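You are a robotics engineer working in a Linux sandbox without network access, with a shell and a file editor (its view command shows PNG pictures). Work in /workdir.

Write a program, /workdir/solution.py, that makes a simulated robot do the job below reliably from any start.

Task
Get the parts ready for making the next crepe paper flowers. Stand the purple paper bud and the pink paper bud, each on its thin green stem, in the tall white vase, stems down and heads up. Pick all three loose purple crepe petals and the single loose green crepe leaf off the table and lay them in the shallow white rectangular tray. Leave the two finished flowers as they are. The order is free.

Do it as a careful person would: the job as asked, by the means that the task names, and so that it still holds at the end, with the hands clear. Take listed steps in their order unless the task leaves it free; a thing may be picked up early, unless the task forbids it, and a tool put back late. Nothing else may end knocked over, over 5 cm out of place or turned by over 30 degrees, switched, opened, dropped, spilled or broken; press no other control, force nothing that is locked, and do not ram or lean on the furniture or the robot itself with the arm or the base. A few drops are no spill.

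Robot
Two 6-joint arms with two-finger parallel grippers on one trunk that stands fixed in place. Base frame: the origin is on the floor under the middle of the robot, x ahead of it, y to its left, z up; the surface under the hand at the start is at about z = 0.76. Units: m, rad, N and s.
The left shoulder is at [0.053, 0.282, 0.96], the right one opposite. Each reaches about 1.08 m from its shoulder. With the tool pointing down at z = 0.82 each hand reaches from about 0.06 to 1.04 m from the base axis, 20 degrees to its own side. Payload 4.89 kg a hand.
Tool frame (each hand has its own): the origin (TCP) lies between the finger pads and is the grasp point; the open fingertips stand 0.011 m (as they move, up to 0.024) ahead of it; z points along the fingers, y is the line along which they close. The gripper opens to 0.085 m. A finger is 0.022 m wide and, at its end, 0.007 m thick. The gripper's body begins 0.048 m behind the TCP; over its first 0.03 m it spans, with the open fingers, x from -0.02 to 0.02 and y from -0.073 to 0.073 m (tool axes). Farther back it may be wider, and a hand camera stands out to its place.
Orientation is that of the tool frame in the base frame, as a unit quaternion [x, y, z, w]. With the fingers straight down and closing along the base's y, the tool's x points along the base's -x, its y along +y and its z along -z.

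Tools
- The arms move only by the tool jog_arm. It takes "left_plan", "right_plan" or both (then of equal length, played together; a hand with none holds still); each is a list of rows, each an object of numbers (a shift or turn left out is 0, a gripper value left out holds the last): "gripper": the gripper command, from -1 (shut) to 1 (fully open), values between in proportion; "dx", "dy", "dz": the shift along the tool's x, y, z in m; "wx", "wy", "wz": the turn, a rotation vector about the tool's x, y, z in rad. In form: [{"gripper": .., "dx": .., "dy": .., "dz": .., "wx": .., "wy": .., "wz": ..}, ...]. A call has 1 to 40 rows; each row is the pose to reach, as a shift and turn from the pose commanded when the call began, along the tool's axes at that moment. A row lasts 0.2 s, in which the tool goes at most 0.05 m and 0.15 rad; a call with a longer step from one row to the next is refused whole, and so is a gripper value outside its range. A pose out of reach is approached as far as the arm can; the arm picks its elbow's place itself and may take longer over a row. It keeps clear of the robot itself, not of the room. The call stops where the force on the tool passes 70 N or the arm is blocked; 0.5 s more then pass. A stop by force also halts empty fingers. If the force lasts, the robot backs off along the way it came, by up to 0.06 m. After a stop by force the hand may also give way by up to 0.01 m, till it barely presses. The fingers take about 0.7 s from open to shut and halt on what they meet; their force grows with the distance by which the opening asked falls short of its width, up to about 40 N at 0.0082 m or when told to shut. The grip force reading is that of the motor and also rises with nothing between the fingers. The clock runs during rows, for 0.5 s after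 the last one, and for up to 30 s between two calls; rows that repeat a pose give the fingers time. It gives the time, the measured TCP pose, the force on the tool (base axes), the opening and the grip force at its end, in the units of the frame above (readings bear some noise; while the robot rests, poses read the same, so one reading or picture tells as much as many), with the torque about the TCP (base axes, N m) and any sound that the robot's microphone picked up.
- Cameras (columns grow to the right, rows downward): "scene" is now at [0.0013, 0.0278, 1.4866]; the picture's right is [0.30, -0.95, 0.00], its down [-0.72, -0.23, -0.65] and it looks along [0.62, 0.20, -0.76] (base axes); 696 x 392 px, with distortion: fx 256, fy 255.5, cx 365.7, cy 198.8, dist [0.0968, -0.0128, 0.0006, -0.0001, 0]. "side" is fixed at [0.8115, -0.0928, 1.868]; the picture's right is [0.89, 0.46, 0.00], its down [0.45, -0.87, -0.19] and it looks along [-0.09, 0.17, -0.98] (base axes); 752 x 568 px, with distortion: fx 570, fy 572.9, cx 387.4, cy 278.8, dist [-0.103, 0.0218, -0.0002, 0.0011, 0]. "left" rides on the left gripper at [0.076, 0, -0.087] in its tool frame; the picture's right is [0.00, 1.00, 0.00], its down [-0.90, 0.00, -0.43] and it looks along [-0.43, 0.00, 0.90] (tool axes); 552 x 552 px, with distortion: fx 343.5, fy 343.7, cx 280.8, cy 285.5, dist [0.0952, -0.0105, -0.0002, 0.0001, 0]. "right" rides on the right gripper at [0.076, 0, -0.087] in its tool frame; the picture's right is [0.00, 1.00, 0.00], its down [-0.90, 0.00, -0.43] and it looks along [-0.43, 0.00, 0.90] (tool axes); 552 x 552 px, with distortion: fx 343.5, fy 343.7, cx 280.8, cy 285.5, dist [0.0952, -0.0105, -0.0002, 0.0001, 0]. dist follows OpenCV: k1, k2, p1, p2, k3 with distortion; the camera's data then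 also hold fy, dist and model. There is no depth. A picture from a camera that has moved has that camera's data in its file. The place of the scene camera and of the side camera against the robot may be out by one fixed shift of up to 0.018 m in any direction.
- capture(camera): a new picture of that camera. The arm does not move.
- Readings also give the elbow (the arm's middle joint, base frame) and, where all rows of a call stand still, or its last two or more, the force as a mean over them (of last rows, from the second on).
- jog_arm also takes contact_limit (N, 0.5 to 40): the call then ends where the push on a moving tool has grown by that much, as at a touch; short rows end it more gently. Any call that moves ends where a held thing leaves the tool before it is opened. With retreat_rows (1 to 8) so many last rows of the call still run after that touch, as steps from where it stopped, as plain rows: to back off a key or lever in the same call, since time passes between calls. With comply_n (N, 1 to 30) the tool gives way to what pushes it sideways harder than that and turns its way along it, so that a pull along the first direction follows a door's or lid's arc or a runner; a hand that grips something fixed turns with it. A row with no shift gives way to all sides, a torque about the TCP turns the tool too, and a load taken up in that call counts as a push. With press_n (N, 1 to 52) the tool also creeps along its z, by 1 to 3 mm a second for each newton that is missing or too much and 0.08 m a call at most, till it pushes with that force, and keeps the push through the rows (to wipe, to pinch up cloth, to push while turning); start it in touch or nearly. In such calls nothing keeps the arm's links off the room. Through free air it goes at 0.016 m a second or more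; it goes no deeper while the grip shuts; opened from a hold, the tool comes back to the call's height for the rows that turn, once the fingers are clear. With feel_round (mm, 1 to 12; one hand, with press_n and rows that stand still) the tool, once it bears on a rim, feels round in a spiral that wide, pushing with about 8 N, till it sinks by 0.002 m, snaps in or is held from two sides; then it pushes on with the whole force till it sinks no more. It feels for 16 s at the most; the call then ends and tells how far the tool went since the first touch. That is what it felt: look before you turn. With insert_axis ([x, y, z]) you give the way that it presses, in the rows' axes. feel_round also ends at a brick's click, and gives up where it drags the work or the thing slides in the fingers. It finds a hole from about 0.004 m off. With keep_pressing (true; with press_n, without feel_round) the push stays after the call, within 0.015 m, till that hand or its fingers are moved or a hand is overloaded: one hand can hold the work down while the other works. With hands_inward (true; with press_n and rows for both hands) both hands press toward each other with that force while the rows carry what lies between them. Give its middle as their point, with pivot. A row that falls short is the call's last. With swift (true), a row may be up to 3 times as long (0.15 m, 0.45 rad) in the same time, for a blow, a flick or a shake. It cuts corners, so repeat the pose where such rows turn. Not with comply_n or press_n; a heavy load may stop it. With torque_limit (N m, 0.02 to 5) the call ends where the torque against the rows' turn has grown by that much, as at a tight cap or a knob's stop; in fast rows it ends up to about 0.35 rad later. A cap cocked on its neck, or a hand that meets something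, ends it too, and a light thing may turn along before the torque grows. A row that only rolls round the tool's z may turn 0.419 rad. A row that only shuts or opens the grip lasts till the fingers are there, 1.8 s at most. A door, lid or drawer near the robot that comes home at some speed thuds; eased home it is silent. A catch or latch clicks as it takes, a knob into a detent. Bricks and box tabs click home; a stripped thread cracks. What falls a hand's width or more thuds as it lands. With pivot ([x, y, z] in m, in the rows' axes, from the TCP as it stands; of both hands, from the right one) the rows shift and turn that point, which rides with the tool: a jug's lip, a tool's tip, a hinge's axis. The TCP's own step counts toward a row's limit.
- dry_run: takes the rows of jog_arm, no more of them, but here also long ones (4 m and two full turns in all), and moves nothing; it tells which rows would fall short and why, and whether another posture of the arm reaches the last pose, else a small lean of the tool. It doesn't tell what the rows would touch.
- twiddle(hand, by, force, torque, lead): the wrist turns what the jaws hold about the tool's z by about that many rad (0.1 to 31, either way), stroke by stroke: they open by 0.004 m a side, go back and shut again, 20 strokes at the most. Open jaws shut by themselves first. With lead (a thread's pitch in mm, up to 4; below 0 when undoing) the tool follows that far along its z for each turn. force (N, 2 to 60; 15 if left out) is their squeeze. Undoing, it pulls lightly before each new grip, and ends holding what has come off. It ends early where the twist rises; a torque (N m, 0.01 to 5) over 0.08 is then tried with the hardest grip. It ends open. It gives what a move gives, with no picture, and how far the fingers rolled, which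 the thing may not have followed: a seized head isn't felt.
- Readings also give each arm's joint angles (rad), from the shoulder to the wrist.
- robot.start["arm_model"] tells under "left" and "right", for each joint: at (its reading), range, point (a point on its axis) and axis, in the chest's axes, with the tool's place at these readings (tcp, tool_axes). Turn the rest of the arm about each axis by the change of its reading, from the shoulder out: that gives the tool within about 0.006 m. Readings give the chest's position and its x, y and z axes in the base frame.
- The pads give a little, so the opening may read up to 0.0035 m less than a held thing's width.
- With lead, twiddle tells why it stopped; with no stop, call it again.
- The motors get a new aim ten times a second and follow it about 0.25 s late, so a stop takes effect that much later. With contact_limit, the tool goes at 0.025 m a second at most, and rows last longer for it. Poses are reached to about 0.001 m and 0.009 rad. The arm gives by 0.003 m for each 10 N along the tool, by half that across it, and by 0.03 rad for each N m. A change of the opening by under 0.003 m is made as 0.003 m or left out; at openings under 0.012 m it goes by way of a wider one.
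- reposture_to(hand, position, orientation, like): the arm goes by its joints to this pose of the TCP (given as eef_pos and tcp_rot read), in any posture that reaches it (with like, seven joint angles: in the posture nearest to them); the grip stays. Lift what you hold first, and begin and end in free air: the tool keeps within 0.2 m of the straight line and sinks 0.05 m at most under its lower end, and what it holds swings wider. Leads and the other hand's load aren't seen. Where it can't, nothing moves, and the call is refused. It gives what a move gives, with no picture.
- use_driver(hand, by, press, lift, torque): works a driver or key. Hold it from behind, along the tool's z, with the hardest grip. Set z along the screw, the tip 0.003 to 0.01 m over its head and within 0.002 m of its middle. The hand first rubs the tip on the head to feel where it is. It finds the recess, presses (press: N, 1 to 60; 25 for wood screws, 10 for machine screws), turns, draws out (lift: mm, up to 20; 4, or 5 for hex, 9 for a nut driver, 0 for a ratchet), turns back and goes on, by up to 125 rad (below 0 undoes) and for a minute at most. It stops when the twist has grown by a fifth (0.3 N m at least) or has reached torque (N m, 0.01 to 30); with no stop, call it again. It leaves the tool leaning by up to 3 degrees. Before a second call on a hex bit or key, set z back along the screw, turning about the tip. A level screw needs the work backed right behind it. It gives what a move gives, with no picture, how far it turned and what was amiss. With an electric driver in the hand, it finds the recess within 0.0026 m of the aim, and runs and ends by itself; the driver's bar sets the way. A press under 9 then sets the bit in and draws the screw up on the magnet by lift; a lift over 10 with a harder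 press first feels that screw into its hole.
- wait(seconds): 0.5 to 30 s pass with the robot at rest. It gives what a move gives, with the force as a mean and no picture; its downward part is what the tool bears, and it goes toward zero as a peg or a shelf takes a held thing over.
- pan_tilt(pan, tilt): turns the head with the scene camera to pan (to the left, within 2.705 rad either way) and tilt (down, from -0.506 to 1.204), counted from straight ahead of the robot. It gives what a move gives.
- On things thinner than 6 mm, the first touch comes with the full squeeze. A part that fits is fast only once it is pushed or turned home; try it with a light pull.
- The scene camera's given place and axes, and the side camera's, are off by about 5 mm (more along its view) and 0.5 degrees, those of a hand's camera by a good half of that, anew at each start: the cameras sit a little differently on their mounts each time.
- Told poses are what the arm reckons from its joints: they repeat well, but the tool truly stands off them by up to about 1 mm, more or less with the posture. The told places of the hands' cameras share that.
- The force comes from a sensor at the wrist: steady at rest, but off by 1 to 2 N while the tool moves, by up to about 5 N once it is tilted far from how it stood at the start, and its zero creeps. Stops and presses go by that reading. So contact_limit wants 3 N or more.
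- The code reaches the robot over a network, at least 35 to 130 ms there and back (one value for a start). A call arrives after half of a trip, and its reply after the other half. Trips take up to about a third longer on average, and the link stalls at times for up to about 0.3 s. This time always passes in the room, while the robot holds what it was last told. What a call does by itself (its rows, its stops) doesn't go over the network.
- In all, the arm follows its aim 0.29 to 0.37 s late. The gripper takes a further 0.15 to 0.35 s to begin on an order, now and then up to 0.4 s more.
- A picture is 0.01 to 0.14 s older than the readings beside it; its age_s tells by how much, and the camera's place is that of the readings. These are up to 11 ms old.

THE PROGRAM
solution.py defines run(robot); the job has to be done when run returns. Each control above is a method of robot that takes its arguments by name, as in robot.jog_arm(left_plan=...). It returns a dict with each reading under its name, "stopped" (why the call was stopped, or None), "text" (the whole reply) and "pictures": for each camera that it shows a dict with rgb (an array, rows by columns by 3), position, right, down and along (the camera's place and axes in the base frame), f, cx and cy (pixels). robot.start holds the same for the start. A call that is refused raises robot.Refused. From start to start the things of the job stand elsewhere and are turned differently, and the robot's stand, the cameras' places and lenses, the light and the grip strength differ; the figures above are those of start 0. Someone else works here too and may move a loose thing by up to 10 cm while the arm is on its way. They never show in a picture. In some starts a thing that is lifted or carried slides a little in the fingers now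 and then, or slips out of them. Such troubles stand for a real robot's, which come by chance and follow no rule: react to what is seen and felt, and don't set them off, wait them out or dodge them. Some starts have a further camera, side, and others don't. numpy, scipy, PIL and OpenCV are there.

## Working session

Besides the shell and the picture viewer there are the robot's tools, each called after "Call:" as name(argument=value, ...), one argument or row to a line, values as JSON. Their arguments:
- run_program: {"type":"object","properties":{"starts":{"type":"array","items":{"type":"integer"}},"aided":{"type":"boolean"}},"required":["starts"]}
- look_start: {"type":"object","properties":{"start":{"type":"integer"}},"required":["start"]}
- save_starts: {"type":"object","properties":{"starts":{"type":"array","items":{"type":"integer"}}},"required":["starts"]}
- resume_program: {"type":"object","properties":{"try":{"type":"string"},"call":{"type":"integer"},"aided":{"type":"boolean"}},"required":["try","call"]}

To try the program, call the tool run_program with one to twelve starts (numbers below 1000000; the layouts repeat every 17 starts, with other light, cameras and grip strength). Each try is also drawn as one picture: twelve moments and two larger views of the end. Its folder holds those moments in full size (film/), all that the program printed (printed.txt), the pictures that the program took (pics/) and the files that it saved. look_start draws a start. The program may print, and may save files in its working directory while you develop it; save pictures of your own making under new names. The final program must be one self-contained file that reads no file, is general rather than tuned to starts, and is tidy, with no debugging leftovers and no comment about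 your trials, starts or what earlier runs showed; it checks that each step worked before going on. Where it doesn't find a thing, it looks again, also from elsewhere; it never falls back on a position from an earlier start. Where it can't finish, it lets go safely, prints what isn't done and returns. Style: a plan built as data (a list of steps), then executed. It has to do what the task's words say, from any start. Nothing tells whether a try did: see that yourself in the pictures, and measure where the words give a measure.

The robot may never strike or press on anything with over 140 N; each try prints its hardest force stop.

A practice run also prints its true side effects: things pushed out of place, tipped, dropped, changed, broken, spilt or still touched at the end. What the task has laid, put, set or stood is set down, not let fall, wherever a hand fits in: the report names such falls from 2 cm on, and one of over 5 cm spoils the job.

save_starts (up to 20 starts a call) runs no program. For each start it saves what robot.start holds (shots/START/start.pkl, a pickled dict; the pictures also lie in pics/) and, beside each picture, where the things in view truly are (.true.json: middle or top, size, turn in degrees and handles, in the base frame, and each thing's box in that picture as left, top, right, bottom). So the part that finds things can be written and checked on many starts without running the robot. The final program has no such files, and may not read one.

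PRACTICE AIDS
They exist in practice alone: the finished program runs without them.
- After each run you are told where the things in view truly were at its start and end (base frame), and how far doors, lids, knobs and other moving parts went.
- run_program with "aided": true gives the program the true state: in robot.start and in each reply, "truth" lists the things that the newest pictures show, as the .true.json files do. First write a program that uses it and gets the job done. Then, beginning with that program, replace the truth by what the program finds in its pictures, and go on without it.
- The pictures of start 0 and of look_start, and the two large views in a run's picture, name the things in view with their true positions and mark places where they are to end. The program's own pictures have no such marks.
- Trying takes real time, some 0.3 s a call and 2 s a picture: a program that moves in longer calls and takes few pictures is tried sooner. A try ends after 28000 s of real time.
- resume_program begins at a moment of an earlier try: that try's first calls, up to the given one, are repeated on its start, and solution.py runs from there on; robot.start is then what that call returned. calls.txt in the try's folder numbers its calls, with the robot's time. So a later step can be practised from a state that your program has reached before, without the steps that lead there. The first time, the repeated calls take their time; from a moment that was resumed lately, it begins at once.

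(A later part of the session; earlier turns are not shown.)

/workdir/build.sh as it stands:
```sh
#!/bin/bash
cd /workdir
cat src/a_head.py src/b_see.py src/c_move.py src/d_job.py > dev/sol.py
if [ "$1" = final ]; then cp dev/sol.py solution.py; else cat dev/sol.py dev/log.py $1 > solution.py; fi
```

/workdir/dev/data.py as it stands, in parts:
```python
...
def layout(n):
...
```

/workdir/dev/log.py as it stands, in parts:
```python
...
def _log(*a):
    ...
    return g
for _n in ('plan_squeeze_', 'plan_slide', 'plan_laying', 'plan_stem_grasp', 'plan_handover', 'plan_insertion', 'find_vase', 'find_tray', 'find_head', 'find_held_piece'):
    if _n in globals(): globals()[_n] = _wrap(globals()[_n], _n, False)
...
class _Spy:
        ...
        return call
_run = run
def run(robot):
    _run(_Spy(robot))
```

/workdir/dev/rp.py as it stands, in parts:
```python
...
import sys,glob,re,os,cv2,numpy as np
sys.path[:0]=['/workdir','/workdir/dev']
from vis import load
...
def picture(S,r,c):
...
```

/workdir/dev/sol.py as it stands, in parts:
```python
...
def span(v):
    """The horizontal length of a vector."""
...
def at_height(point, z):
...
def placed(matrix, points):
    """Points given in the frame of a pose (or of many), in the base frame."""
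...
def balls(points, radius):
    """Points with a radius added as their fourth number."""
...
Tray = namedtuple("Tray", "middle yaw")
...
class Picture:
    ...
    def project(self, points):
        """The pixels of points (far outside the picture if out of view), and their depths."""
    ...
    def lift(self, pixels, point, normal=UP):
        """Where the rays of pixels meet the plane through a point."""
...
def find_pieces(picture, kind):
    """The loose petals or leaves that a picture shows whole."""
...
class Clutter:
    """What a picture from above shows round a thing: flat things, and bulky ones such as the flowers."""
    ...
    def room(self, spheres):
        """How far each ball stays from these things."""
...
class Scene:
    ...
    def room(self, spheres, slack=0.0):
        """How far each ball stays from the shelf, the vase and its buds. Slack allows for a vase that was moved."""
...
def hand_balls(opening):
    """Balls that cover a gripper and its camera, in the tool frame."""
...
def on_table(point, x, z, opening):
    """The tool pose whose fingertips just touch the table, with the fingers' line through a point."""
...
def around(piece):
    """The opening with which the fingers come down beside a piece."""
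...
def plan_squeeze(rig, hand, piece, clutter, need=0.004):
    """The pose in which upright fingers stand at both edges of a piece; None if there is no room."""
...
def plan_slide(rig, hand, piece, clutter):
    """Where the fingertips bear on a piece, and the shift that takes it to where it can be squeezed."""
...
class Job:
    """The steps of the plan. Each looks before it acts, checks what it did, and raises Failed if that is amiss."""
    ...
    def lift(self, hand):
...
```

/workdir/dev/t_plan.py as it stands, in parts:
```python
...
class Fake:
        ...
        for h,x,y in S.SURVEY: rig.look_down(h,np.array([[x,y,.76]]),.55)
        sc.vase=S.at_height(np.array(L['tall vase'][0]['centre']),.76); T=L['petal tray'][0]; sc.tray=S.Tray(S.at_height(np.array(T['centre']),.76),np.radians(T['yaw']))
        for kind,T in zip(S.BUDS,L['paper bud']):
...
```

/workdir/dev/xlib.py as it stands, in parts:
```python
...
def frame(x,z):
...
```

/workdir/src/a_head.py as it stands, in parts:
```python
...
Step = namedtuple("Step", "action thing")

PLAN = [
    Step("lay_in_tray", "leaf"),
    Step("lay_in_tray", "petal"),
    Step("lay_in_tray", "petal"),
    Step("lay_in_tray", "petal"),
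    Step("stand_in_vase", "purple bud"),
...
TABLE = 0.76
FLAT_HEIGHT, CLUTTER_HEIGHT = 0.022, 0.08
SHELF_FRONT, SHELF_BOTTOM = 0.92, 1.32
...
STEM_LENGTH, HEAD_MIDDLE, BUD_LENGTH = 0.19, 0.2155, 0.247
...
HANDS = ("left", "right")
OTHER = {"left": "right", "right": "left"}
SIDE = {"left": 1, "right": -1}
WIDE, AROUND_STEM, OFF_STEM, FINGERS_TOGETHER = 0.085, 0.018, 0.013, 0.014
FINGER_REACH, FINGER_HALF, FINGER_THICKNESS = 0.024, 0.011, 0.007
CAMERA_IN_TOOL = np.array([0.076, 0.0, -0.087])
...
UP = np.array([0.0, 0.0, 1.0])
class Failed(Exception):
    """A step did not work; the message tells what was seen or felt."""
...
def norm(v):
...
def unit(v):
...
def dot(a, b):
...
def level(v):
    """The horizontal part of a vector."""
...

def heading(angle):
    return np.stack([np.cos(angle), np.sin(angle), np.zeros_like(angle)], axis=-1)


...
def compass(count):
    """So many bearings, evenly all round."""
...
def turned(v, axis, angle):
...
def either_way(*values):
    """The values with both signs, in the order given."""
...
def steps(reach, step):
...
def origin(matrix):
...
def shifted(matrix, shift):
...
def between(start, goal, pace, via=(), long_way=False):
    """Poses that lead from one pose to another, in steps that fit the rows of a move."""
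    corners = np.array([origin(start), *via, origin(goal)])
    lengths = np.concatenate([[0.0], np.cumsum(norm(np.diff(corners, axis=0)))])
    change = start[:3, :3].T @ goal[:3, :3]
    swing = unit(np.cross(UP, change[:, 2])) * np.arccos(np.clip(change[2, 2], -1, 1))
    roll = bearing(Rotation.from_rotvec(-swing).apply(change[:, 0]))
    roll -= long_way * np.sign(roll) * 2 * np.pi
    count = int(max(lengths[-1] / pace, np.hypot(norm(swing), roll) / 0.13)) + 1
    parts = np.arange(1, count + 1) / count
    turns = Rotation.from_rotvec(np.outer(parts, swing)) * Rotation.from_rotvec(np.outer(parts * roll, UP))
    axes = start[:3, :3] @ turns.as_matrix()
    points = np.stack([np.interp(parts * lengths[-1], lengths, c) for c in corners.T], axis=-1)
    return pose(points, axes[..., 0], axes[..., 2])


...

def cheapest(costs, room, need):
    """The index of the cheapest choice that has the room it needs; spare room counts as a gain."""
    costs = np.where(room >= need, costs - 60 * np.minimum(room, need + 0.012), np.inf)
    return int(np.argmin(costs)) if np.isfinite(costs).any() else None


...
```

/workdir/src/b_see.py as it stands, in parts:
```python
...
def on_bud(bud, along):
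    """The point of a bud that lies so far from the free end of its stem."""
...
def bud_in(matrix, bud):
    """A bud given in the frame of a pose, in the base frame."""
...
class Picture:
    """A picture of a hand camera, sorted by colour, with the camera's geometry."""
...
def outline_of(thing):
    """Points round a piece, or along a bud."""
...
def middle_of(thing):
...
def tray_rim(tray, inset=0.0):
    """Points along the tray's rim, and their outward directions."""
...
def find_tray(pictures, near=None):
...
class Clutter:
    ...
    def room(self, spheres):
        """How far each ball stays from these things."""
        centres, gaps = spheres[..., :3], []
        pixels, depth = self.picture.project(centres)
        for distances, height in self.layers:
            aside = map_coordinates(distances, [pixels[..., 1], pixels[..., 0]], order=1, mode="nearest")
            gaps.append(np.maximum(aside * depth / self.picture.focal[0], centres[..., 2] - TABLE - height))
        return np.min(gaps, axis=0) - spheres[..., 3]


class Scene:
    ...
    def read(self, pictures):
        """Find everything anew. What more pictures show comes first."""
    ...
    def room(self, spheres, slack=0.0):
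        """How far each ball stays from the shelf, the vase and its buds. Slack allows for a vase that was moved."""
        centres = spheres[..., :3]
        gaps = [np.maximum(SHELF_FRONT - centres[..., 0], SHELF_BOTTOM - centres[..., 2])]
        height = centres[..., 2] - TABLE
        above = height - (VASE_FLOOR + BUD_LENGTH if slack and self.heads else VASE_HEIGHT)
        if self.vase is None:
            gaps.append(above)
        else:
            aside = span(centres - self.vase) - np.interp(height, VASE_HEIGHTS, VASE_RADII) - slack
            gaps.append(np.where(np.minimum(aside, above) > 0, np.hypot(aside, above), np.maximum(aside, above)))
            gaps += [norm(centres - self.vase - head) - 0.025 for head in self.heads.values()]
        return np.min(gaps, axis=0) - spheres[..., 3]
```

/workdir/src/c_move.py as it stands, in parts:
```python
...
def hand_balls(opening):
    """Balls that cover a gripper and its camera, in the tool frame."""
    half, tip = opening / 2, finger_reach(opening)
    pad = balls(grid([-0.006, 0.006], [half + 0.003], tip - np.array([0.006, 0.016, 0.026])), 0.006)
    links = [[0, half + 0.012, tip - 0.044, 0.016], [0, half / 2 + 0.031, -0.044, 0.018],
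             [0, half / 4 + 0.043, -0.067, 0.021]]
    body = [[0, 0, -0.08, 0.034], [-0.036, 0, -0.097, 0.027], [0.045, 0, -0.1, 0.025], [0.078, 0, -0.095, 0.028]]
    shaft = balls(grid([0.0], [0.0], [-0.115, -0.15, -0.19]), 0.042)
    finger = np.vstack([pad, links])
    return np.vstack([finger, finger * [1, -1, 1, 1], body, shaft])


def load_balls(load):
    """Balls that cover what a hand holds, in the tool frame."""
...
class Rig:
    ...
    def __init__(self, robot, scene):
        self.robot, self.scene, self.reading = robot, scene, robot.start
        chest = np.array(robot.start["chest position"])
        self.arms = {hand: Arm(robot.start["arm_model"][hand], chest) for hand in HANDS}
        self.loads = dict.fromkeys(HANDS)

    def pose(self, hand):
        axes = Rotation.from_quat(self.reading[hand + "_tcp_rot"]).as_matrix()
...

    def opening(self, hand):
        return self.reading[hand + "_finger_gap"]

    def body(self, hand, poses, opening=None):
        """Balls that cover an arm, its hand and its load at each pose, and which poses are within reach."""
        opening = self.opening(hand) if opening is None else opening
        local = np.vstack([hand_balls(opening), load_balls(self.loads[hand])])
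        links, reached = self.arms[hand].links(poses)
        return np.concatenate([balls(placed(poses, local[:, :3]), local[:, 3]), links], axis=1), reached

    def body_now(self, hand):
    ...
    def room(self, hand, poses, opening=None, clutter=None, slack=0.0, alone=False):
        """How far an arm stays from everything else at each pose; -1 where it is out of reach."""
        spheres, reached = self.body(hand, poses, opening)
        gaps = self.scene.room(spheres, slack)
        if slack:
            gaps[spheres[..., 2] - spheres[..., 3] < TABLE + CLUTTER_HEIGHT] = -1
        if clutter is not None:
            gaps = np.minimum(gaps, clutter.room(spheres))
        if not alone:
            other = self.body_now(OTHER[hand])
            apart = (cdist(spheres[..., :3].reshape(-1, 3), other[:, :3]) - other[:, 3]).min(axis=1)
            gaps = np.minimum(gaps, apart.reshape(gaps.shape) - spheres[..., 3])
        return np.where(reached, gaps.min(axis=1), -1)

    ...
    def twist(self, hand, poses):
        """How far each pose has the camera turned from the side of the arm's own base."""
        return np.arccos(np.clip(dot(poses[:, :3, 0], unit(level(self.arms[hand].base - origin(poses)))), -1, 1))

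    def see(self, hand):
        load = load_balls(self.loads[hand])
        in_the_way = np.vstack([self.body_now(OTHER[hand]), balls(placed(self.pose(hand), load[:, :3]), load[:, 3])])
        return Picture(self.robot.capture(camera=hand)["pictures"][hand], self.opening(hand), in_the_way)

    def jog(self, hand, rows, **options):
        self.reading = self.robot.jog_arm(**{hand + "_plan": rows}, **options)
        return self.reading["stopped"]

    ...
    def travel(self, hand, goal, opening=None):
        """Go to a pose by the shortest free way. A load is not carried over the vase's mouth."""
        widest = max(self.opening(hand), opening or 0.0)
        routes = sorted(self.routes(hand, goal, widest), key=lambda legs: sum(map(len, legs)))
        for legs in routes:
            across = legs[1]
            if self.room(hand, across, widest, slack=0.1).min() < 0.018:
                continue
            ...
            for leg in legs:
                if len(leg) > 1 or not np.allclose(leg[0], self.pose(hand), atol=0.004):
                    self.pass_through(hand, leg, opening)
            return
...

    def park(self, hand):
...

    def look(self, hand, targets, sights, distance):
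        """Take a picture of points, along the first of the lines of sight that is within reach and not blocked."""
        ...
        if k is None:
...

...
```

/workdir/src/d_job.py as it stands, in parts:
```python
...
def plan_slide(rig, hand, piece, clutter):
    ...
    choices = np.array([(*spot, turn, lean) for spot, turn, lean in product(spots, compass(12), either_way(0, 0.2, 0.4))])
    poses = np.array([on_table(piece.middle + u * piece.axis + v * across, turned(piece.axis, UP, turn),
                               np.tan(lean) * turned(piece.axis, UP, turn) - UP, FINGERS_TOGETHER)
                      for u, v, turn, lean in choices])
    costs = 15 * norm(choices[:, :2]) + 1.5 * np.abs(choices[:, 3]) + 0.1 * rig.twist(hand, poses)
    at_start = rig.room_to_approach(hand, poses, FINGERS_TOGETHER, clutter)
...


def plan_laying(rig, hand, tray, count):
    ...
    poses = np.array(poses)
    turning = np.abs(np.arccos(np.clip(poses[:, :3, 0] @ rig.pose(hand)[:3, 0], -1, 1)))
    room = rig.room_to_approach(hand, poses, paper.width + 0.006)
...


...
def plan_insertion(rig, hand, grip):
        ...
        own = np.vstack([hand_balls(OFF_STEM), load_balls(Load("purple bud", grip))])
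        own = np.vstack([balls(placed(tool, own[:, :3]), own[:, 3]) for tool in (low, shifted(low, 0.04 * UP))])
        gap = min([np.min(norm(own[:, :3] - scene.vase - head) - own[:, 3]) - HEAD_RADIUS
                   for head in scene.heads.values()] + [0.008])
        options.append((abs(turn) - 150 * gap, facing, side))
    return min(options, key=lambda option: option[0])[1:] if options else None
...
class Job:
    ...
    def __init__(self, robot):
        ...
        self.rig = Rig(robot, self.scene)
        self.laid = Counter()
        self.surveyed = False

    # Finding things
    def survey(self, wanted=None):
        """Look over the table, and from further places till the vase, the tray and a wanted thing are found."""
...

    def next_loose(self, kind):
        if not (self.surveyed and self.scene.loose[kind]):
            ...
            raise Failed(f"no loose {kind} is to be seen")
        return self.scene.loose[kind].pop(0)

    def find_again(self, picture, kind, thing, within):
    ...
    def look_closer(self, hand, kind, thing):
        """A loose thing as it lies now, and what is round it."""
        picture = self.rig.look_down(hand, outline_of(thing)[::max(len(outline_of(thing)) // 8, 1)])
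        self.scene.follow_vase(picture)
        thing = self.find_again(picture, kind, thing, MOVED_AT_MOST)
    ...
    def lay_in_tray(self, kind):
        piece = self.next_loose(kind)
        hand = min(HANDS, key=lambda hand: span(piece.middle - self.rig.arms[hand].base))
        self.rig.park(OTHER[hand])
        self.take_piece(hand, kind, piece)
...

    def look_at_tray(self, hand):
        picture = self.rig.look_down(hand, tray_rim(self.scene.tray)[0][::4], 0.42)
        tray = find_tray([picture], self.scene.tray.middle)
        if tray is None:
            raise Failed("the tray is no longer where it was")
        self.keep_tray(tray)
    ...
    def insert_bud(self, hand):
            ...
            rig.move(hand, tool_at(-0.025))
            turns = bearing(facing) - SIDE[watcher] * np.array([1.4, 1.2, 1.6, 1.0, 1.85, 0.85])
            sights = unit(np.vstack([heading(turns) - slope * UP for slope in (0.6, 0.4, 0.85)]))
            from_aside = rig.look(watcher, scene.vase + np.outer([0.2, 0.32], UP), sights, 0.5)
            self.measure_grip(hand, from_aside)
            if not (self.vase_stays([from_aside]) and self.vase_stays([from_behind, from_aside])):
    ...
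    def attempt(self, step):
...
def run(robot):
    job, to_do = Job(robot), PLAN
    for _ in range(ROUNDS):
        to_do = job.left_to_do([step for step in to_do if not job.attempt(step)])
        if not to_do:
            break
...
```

View /tmp/m.png

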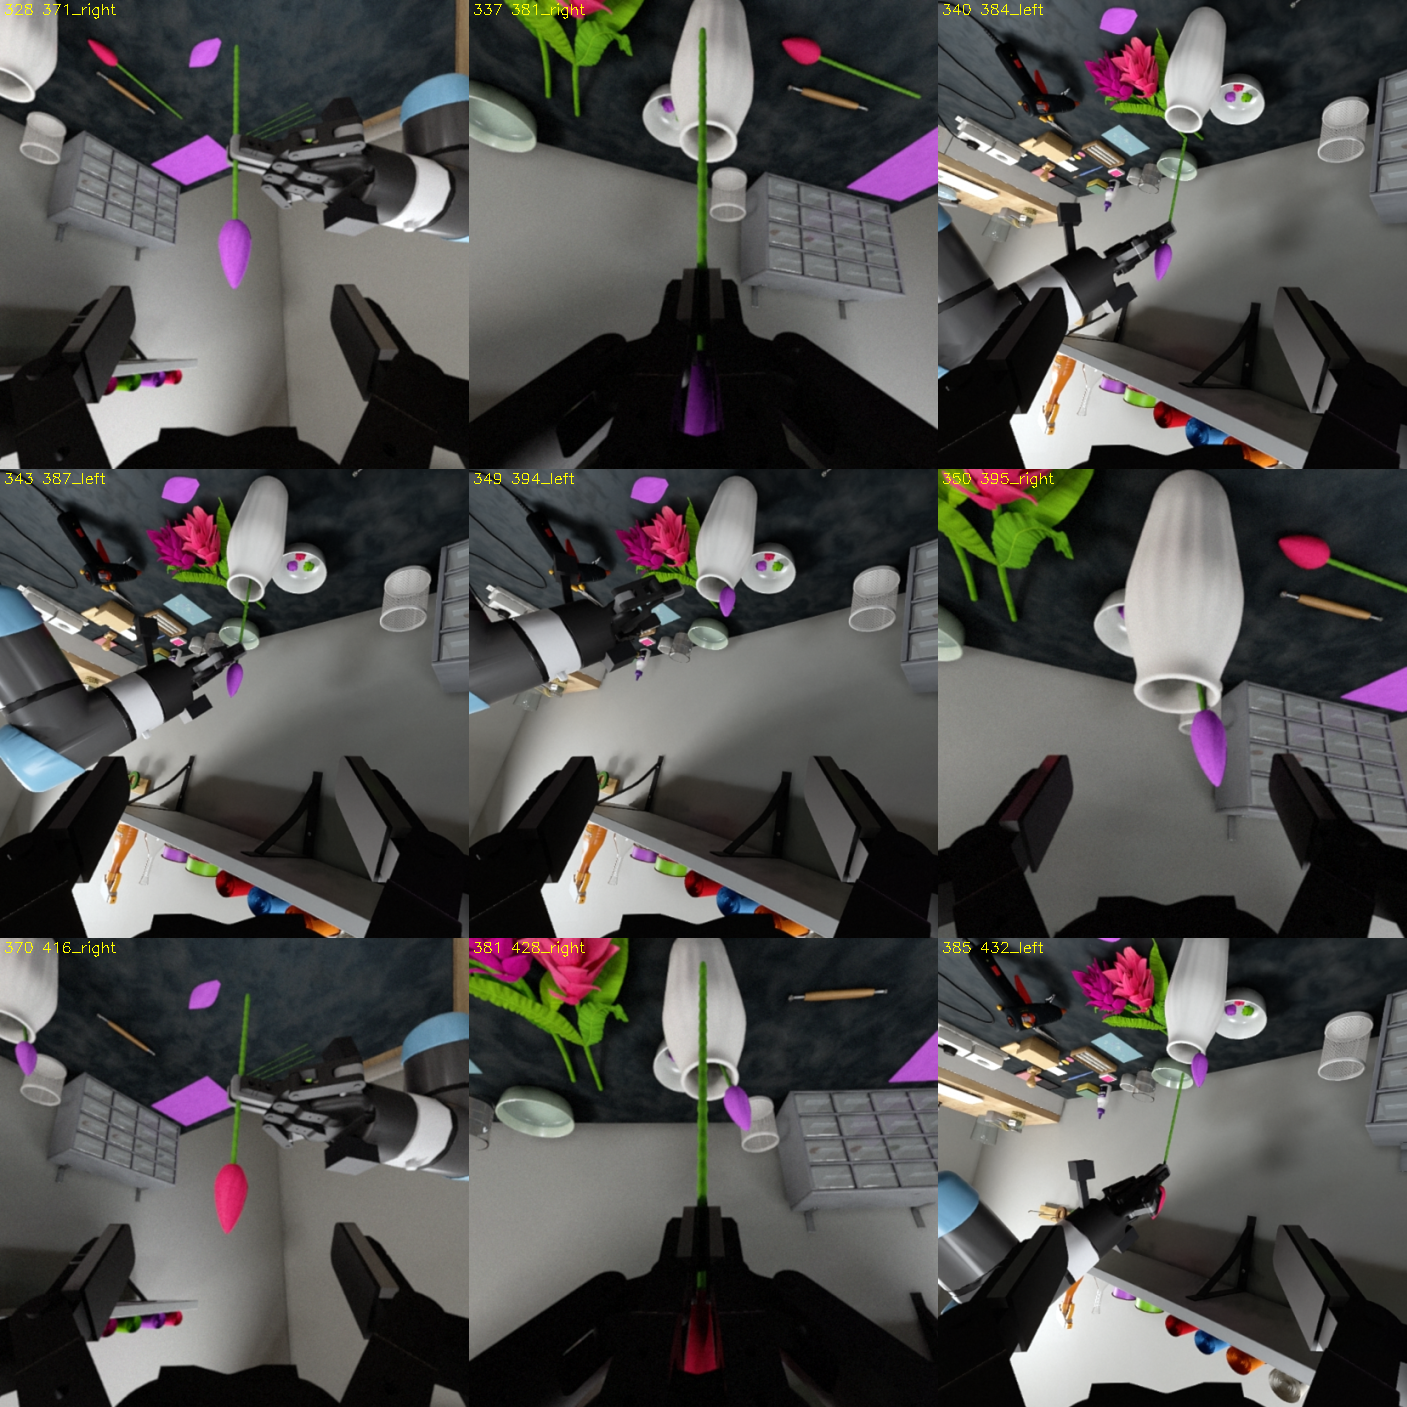

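```bash
cd /workdir && cat > dev/t_clut.py <<'E'
import sys; sys.path[:0]=['/workdir','/workdir/dev']
from rp import *; import sol as S
from t_plan import Fake
from data import layout
np.set_printoptions(precision=4,suppress=True,linewidth=200)
run,c,n,hand=sys.argv[1],int(sys.argv[2]),int(sys.argv[3]),sys.argv[4]
p=picture(S,run,c); L=layout(n); f=Fake(n%17); job=S.Job(f); rig,sc=job.rig,job.scene
sc.vase=S.at_height(np.array(L['tall vase'][0]['centre']),.76); T=L['petal tray'][0]; sc.tray=S.Tray(S.at_height(np.array(T['centre']),.76),np.radians(T['yaw']))
mid=p.lift([280,190],S.TABLE*S.UP)
piece=min(S.find_pieces(p,'petal'),key=lambda q:S.span(q.middle-mid)); cl=S.Clutter(p,sc.tray,piece.outline)
im=p.rgb[:,:,::-1].copy()
for (d,h),col in zip(cl.layers,((255,255,0),(0,255,255))):
    cs,_=cv2.findContours((d==0).astype(np.uint8),cv2.RETR_LIST,cv2.CHAIN_APPROX_NONE); cv2.drawContours(im,cs,-1,col,1)
im=cv2.resize(im,None,fx=2,fy=2)
def draw(tool,w,col):
    b=S.hand_balls(w); P=S.placed(tool,b[:,:3]); r=cl.room(S.balls(P,b[:,3])); px,d=p.project(P)
    for q,dd,bb,rr in zip(px,d,b,r):
        if rr<0.025: cv2.circle(im,tuple((q*2).astype(int)),int(2*bb[3]/dd*p.focal[0]),col if rr>0 else (0,0,255),1)
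    print('min room',r.min(),'ball',b[r.argmin()],'vase',sc.room(S.balls(P,b[:,3])).min())
print('squeeze',S.plan_squeeze(rig,hand,piece,cl))
try:
    tool,sh=S.plan_slide(rig,hand,piece,cl); print(tool,sh); draw(tool,0.014,(0,255,0))
    draw(S.plan_squeeze(rig,hand,piece._replace(middle=piece.middle+sh),cl),S.around(piece),(255,255,255))
except S.Failed as e: print(e)
draw(S.on_table(piece.middle+[-0.011,0,0],np.array([-1.,0,0]),-S.UP,.014),0.014,(255,0,0))
cv2.imwrite('/tmp/m.png',im)
E
python3 dev/t_clut.py 009 36 0 right
```

```text
squeeze None
[[-0.9165  0.0994  0.3875  0.8669]
 [ 0.0916  0.995  -0.0387 -0.2169]
 [-0.3894  0.     -0.9211  0.7863]
 [ 0.      0.      0.      1.    ]] [-0.0778  0.0778  0.    ]
min room 0.005347730012053568 ball [ 0.     0.    -0.08   0.034] vase 0.10390842085975174
min room 0.023753158513575543 ball [ 0.     -0.0503 -0.067   0.021 ] vase 0.07961303781770097
min room -0.010058085894565486 ball [ 0.     0.    -0.08   0.034] vase 0.08086131463835254
```

View /tmp/m.png

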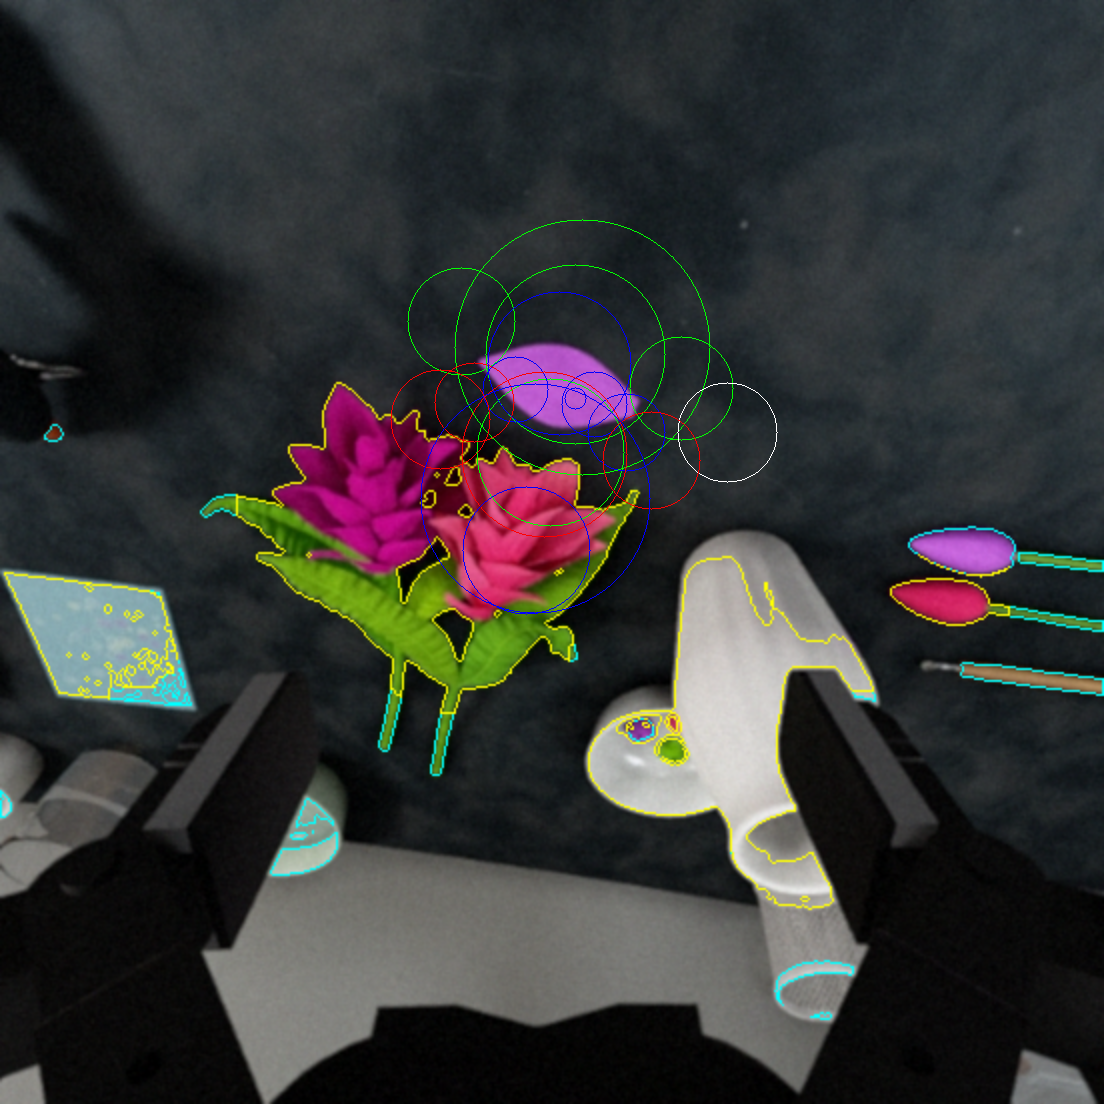

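```bash
cd /workdir && python3 - <<'E'
def sub(f,*pairs):
    s=open(f).read()
    for a,b in pairs:
        assert s.count(a)==1,(f,a,s.count(a))
        s=s.replace(a,b)
    open(f,'w').write(s)
open('dev/ed.py','w').write('''def sub(f,*pairs):
    s=open(f).read()
    for a,b in pairs:
        assert s.count(a)==1,(f,a,s.count(a))
        s=s.replace(a,b)
    open(f,'w').write(s)
def cut(f,a,b,new):
    s=open(f).read(); i=s.index(a); j=s.index(b,i) if b else len(s)
    open(f,'w').write(s[:i]+new+s[j:])
''')
import sys; sys.path.insert(0,'dev')
from ed import *
sub('src/a_head.py',
 ('PLAN = [\n','PREPARATION = [\n    Step("true_up_camera", "left"),\n    Step("true_up_camera", "right"),\n]\nPLAN = [\n'),
 ('0.022, 0.08','0.022, 0.075'),
 ('def cheapest(','''def past_corner(aside, above):
    """The distance from an upright body, given how far a point is beside it and above it."""
    return np.where(np.minimum(aside, above) > 0, np.hypot(aside, above), np.maximum(aside, above))


def cheapest('''),
 ('def heading(angle):','''def angle_between(a, b):
    return np.arccos(np.clip(dot(a, b), -1, 1))


def heading(angle):'''),
 ('np.arccos(np.clip(change[2, 2], -1, 1))','angle_between(UP, change[:, 2])'))
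sub('src/b_see.py',
 ('np.maximum(aside * depth / self.picture.focal[0], centres','past_corner(aside * depth / self.picture.focal[0], centres'),
 ('np.where(np.minimum(aside, above) > 0, np.hypot(aside, above), np.maximum(aside, above))','past_corner(aside, above)'))
sub('src/c_move.py',
 ('[0, half / 4 + 0.043, -0.067, 0.021]]','[0, half / 4 + 0.043, -0.067, 0.021], [0, 0.015, -0.068, 0.022]]'),
 ('[0, 0, -0.08, 0.034]','[0, 0, -0.095, 0.034]'),
 ('[-0.115, -0.15, -0.19]','[-0.125, -0.155, -0.19]'),
 ('        self.loads = dict.fromkeys(HANDS)\n','        self.loads = dict.fromkeys(HANDS)\n        self.camera_errors = {hand: np.zeros(3) for hand in HANDS}\n'),
 ('np.arccos(np.clip(dot(poses[:, :3, 0], unit(level(self.arms[hand].base - origin(poses)))), -1, 1))','angle_between(poses[:, :3, 0], unit(level(self.arms[hand].base - origin(poses))))'),
 ('''                if len(leg) > 1 or not np.allclose(leg[0], self.pose(hand), atol=0.004):
''','''                if len(leg) > 1 or not self.is_at(hand, leg[0]):
'''),
 ('''    def opening(self, hand):''','''    def is_at(self, hand, goal):
        off = np.abs(self.pose(hand) - goal)
        return origin(off).max() < 0.004 and off.max() < 0.02

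    def opening(self, hand):'''),
 ('''        widest = max(self.opening(hand), opening or 0.0)
''','''        widest = max(self.opening(hand), opening or 0.0)
        if self.is_at(hand, goal) and opening is None:
            return
'''))
cut('src/c_move.py','    def see(self','    def jog(','''    def see(self, hand):
        tool, load = self.pose(hand), load_balls(self.loads[hand])
        data = dict(self.robot.capture(camera=hand)["pictures"][hand])
        data["position"] = data["position"] + tool[:3, :3] @ self.camera_errors[hand]
        in_the_way = np.vstack([self.body_now(OTHER[hand]), balls_in(tool, load)])
        return Picture(data, self.opening(hand), in_the_way)

''')
sub('src/c_move.py',('np.concatenate([balls(placed(poses, local[:, :3]), local[:, 3]), links], axis=1)','np.concatenate([balls_in(poses, local), links], axis=1)'),
 ('''            other = self.body_now(OTHER[hand])
            apart = (cdist(spheres[..., :3].reshape(-1, 3), other[:, :3]) - other[:, 3]).min(axis=1)
            gaps = np.minimum(gaps, apart.reshape(gaps.shape) - spheres[..., 3])
''','''            gaps = np.minimum(gaps, apart(spheres, self.body_now(OTHER[hand])))
'''))
sub('src/a_head.py',('def past_corner(','''def balls_in(matrix, spheres):
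    """Balls given in the frame of a pose (or of many), in the base frame."""
    return balls(placed(matrix, spheres[:, :3]), spheres[:, 3])


def apart(spheres, others):
    """How far each ball stays from the nearest of the others."""
    gaps = (cdist(spheres[..., :3].reshape(-1, 3), others[:, :3]) - others[:, 3]).min(axis=1)
    return gaps.reshape(spheres.shape[:-1]) - spheres[..., 3]


def past_corner('''))
cut('src/c_move.py','    def look(self',None,'''    def look(self, hand, targets, sights, distance, rolls=(0.0,)):
        """Take a picture of points, along a line of sight that is free, within reach and near to the first."""
        middle = (targets.min(axis=0) + targets.max(axis=0)) / 2
        sights, rolls = np.repeat(sights, len(rolls), axis=0), np.tile(rolls, len(sights))
        eyes = middle - distance * sights
        poses = (pose(eyes, unit(level(self.arms[hand].base - middle)) - UP, sights)
                 @ pose(np.zeros(3), heading(rolls), 0.17 * heading(rolls) + UP))
        poses = shifted(poses, -poses[:, :3, :3] @ CAMERA_IN_TOOL)
        eyes = eyes[:, None, None]
        rays = balls(eyes + np.linspace(0.4, 0.96, 24)[:, None, None] * (targets - eyes), 0.006)
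        blocked = np.minimum(self.scene.room(rays), apart(rays, self.body_now(OTHER[hand]))).min(axis=1) < 0
        costs = 5 * angle_between(sights, sights[0]) + 0.3 * np.abs(rolls) + 20 * blocked.mean(axis=1)
        opening = None if self.loads[hand] else WIDE
        k = cheapest(costs, self.room(hand, poses, opening), 0.025)
        if k is None:
            raise Failed(f"the {hand} hand has no place to look from")
        self.travel(hand, poses[k], opening)
        return self.see(hand)

    def look_down(self, hand, targets, distance, rolls=(0.0,)):
        tilted = [np.tan(tilt) * heading(compass(8)) - UP for tilt in (0.12, 0.24, 0.36, 0.5)]
        return self.look(hand, targets, unit(np.vstack([-UP, *tilted])), distance, rolls)


''')
sub('src/d_job.py',
 ('''    poses = np.array([on_table(piece.middle + u * piece.axis + v * across, turned(piece.axis, UP, turn),
                               np.tan(lean) * turned(piece.axis, UP, turn) - UP, FINGERS_TOGETHER)
                      for u, v, turn, lean in choices])
''','''    poses = []
    for u, v, turn, lean in choices:
        x = turned(piece.axis, UP, turn)
        spot = piece.middle + u * piece.axis + v * across + np.sign(lean) * FINGER_HALF * x
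        poses.append(on_table(spot, x, np.tan(lean) * x - UP, FINGERS_TOGETHER))
    poses = np.array(poses)
'''),
 ('np.abs(np.arccos(np.clip(poses[:, :3, 0] @ rig.pose(hand)[:3, 0], -1, 1)))','angle_between(poses[:, :3, 0], rig.pose(hand)[:3, 0])'),
 ('''        own = np.vstack([balls(placed(tool, own[:, :3]), own[:, 3]) for tool in (low, shifted(low, 0.04 * UP))])
''','''        own = np.vstack([balls_in(tool, own) for tool in (low, shifted(low, 0.04 * UP))])
'''),
 ('options.append((abs(turn) - 150 * gap, facing, side))','options.append((abs(turn + 0.3 * SIDE[hand]) - 80 * gap, facing, side))'),
 ('''        self.laid = Counter()
''','''        self.laid = Counter()
        self.troubles = []
'''),
 ('''        return self.scene.loose[kind].pop(0)
''','''        loose = self.scene.loose[kind]
        thing = loose.pop(int(np.argmin([self.tries_at(thing) for thing in loose])))
        self.troubles.append(middle_of(thing))
        return thing

    def tries_at(self, thing):
        return sum(span(place - middle_of(thing)) < 0.03 for place in self.troubles)
'''),
 ('''        picture = self.rig.look_down(hand, outline_of(thing)[::max(len(outline_of(thing)) // 8, 1)])
''','''        targets = outline_of(thing)[::len(outline_of(thing)) // 8]
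        picture = self.rig.look_down(hand, targets, 0.38, either_way(0, 1.2, 2.2))
'''),
 ('''        hand = min(HANDS, key=lambda hand: span(piece.middle - self.rig.arms[hand].base))
''','''        hands = sorted(HANDS, key=lambda hand: span(piece.middle - self.rig.arms[hand].base))
        hand = hands[self.tries_at(piece) % 3 == 0]
'''),
 ('''    def next_loose(self, kind):''','''    def true_up_camera(self, hand):
        """Find how far a camera sits off its told place: the tray seems to shift when the hand turns round."""
        if self.scene.tray is None:
            self.survey()
        self.surveyed = False
        self.rig.park(OTHER[hand])
        middles, axes = [], []
        for roll in (-1.5, 1.5):
            self.look_at_tray(hand, 0.36, [roll])
            middles.append(self.scene.tray.middle[:2])
            axes.append(self.rig.pose(hand)[:2, :2])
        error = np.linalg.solve(axes[0] - axes[1], middles[1] - middles[0])
        if norm(error) > 0.013:
            raise Failed("the tray did not stay in its place")
        self.rig.camera_errors[hand][:2] += error

    def next_loose(self, kind):'''),
 ('''    def look_at_tray(self, hand):
        picture = self.rig.look_down(hand, tray_rim(self.scene.tray)[0][::4], 0.42)
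        tray = find_tray([picture], self.scene.tray.middle)
        if tray is None:
''','''    def look_at_tray(self, hand, distance=0.42, rolls=(0.0,)):
        picture = self.rig.look_down(hand, tray_rim(self.scene.tray)[0][::4], distance, rolls)
        tray = find_tray([picture], self.scene.tray.middle)
        if tray is None:
'''),
 ('''            from_aside = rig.look(watcher, scene.vase + np.outer([0.2, 0.32], UP), sights, 0.5)
''','''            head = on_bud(bud_in(rig.pose(hand), rig.loads[hand].grip), HEAD_MIDDLE + steps(0.012, 0.012))
            from_aside = rig.look(watcher, np.vstack([head, scene.vase + 0.1 * UP]), sights, 0.5, either_way(0, 0.6))
'''),
 ('np.array([1.4, 1.2, 1.6, 1.0, 1.85, 0.85])','np.array([1.5, 1.35, 1.2, 1.05, 0.9, 1.7, 1.9])'),
 ('for slope in (0.6, 0.4, 0.85)]','for slope in (0.7, 0.5, 0.95)]'),
 ('''    job, to_do = Job(robot), PLAN
''','''    job, to_do = Job(robot), PLAN
    for step in PREPARATION:
        job.attempt(step)
'''))
sub('dev/log.py',('''_run = run
def run(robot):
    _run(_Spy(robot))''','''_run = run
class _Abort(Exception): pass
_F = [0]
_gc = Job.get_clear
def _get_clear(self):
    import sys
    e = sys.exc_info()[1]
    if e is not None:
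        _log('!! FAILED', repr(e)); _F[0] += 1
        if _F[0] > _MAXF: raise _Abort()
    _gc(self)
Job.get_clear = _get_clear
_MAXF = 3
_tu = Job.true_up_camera
def _true_up(self, hand):
    _tu(self, hand); _log('  camera error', hand, self.rig.camera_errors[hand])
Job.true_up_camera = _true_up
def run(robot):
    try: _run(_Spy(robot))
    except _Abort: print('ABORT')'''),("'find_held_piece'):","'find_held_piece', 'plan_x'):"))
E
./build.sh; python3 dev/t_clut.py 009 36 0 right; sed -i 's/rig.look_down(.left.,S.outline_of(bud))/rig.look_down("left",S.outline_of(bud),.38,S.either_way(0,1.2,2.2))/' dev/t_plan.py; python3 dev/t_plan.py | sed 's/np.float64//g; s/array//g'
```

```text
squeeze None
[[-0.9165  0.0994  0.3875  0.8779]
 [ 0.0916  0.995  -0.0387 -0.218 ]
 [-0.3894  0.     -0.9211  0.7863]
 [ 0.      0.      0.      1.    ]] [-0.0778  0.0778  0.    ]
min room 0.009830530158150913 ball [ 0.     0.015 -0.068  0.022] vase 0.09536143778977824
min room 0.025269993875408087 ball [ 0.     -0.0503 -0.067   0.021 ] vase 0.07961303781770097
min room -0.00407086797397118 ball [ 0.    -0.015 -0.068  0.022] vase 0.08086131463835254
0 ('z', ([ 0.09 ,  0.003, -0.996]), (0.118)) ('H', ([ 0.614, -0.009,  1.231])) (True, 20, 1, (0.774), 46) ('z', ([ 0.179, -0.003, -0.984]), (0.118)) ('H', ([ 0.614, -0.009,  1.231])) (True, 20, 1, (0.774), 48)
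1 ('z', ([ 0.09 ,  0.003, -0.996]), (0.1)) ('H', ([ 0.684, -0.009,  1.231])) (True, 30, 1, (0.774), 45) ('z', ([ 0.267, -0.005, -0.964]), (0.118)) ('H', ([ 0.684, -0.009,  1.231])) (True, 16, 1, (0.774), 46)
2 ('z', ([ 0.09 ,  0.003, -0.996]), (0.118)) ('H', ([ 0.614, -0.009,  1.231])) (True, 29, 1, (0.774), 45) ('z', ([ 0.179, -0.003, -0.984]), (0.118)) ('H', ([ 0.614, -0.009,  1.231])) (True, 15, 1, (0.774), 46)
3 ('z', ([ 0.,  0., -1.]), (0.118)) ('H', ([ 0.614, -0.009,  1.231])) (True, 41, 1, (0.774), 46) ('z', ([ 0.09 , -0.002, -0.996]), (0.118)) ('H', ([ 0.614, -0.009,  1.231])) (True, 27, 1, (0.774), 50)
4 ('z', ([ 0.,  0., -1.]), (0.118)) ('H', ([ 0.614, -0.009,  1.231])) (True, 41, 1, (0.774), 44) ('z', ([ 0.,  0., -1.]), (0.118)) ('H', ([ 0.614, -0.009,  1.231])) (True, 27, 1, (0.774), 46)
5 ('z', ([ 0.,  0., -1.]), (0.118)) ('H', ([ 0.544, -0.009,  1.231])) (True, 42, 1, (0.774), 43) ('z', ([ 0.,  0., -1.]), (0.118)) ('H', ([ 0.544, -0.009,  1.231])) (True, 28, 1, (0.774), 45)
6 ('z', ([ 0.09 ,  0.003, -0.996]), (0.118)) ('H', ([ 0.614, -0.169,  1.231])) (True, 41, 1, (0.774), 44) ('z', ([ 0.179, -0.003, -0.984]), (0.118)) ('H', ([ 0.614, -0.169,  1.231])) (True, 27, 1, (0.774), 46)
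7 ('z', ([ 0.09 ,  0.003, -0.996]), (0.118)) ('H', ([ 0.614, -0.089,  1.231])) (True, 34, 1, (0.774), 43) ('z', ([ 0.179, -0.003, -0.984]), (0.118)) ('H', ([ 0.614, -0.089,  1.231])) (True, 20, 1, (0.774), 45)
8 ('z', ([ 0.,  0., -1.]), (0.118)) ('H', ([ 0.614, -0.009,  1.231])) (True, 39, 1, (0.774), 45) ('z', ([ 0.,  0., -1.]), (0.118)) ('H', ([ 0.614, -0.009,  1.231])) (True, 24, 1, (0.774), 47)
9 ('z', ([ 0.,  0., -1.]), (0.118)) ('H', ([ 0.614, -0.009,  1.231])) (True, 28, 1, (0.774), 47) ('z', ([ 0.,  0., -1.]), (0.118)) ('H', ([ 0.614, -0.009,  1.231])) (True, 14, 1, (0.774), 49)
10 ('z', ([ 0.,  0., -1.]), (0.118)) ('H', ([ 0.614, -0.009,  1.231])) (True, 22, 1, (0.774), 46) ('z', ([ 0.,  0., -1.]), (0.118)) ('H', ([ 0.614, -0.009,  1.231])) (True, 8, 1, (0.774), 46)
11 ('z', ([ 0.09 ,  0.003, -0.996]), (0.118)) ('H', ([ 0.684, -0.009,  1.231])) (True, 34, 1, (0.774), 45) ('z', ([ 0.179, -0.003, -0.984]), (0.118)) ('H', ([ 0.684, -0.009,  1.231])) (True, 19, 1, (0.774), 46)
12 ('z', ([ 0.,  0., -1.]), (0.118)) ('H', ([ 0.614, -0.009,  1.231])) (True, 38, 1, (0.774), 45) ('z', ([ 0.09 , -0.002, -0.996]), (0.118)) ('H', ([ 0.614, -0.009,  1.231])) (True, 23, 1, (0.774), 46)
13 ('z', ([ 0.,  0., -1.]), (0.118)) ('H', ([ 0.614, -0.009,  1.231])) (True, 80, 1, (0.774), 47) ('z', ([ 0.,  0., -1.]), (0.118)) ('H', ([ 0.614, -0.009,  1.231])) (True, 80, 1, (0.774), 49)
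14 ('z', ([ 0.,  0., -1.]), (0.118)) ('H', ([ 0.614, -0.009,  1.231])) (True, 46, 1, (0.774), 47) ('z', ([ 0.09 , -0.002, -0.996]), (0.08)) ('H', ([ 0.614, -0.009,  1.231])) (True, 32, 1, (0.774), 51)
15 ('z', ([ 0.09 ,  0.003, -0.996]), (0.118)) ('H', ([ 0.614, -0.089,  1.231])) (True, 41, 1, (0.774), 46) ('z', ([ 0.09 , -0.002, -0.996]), (0.08)) ('H', ([ 0.614, -0.089,  1.231])) (True, 26, 1, (0.774), 50)
16 ('z', ([ 0.09 ,  0.003, -0.996]), (0.118)) ('H', ([ 0.614, -0.009,  1.231])) (True, 31, 1, (0.774), 45) ('z', ([ 0.179, -0.003, -0.984]), (0.118)) ('H', ([ 0.614, -0.009,  1.231])) (True, 17, 1, (0.774), 45)
```

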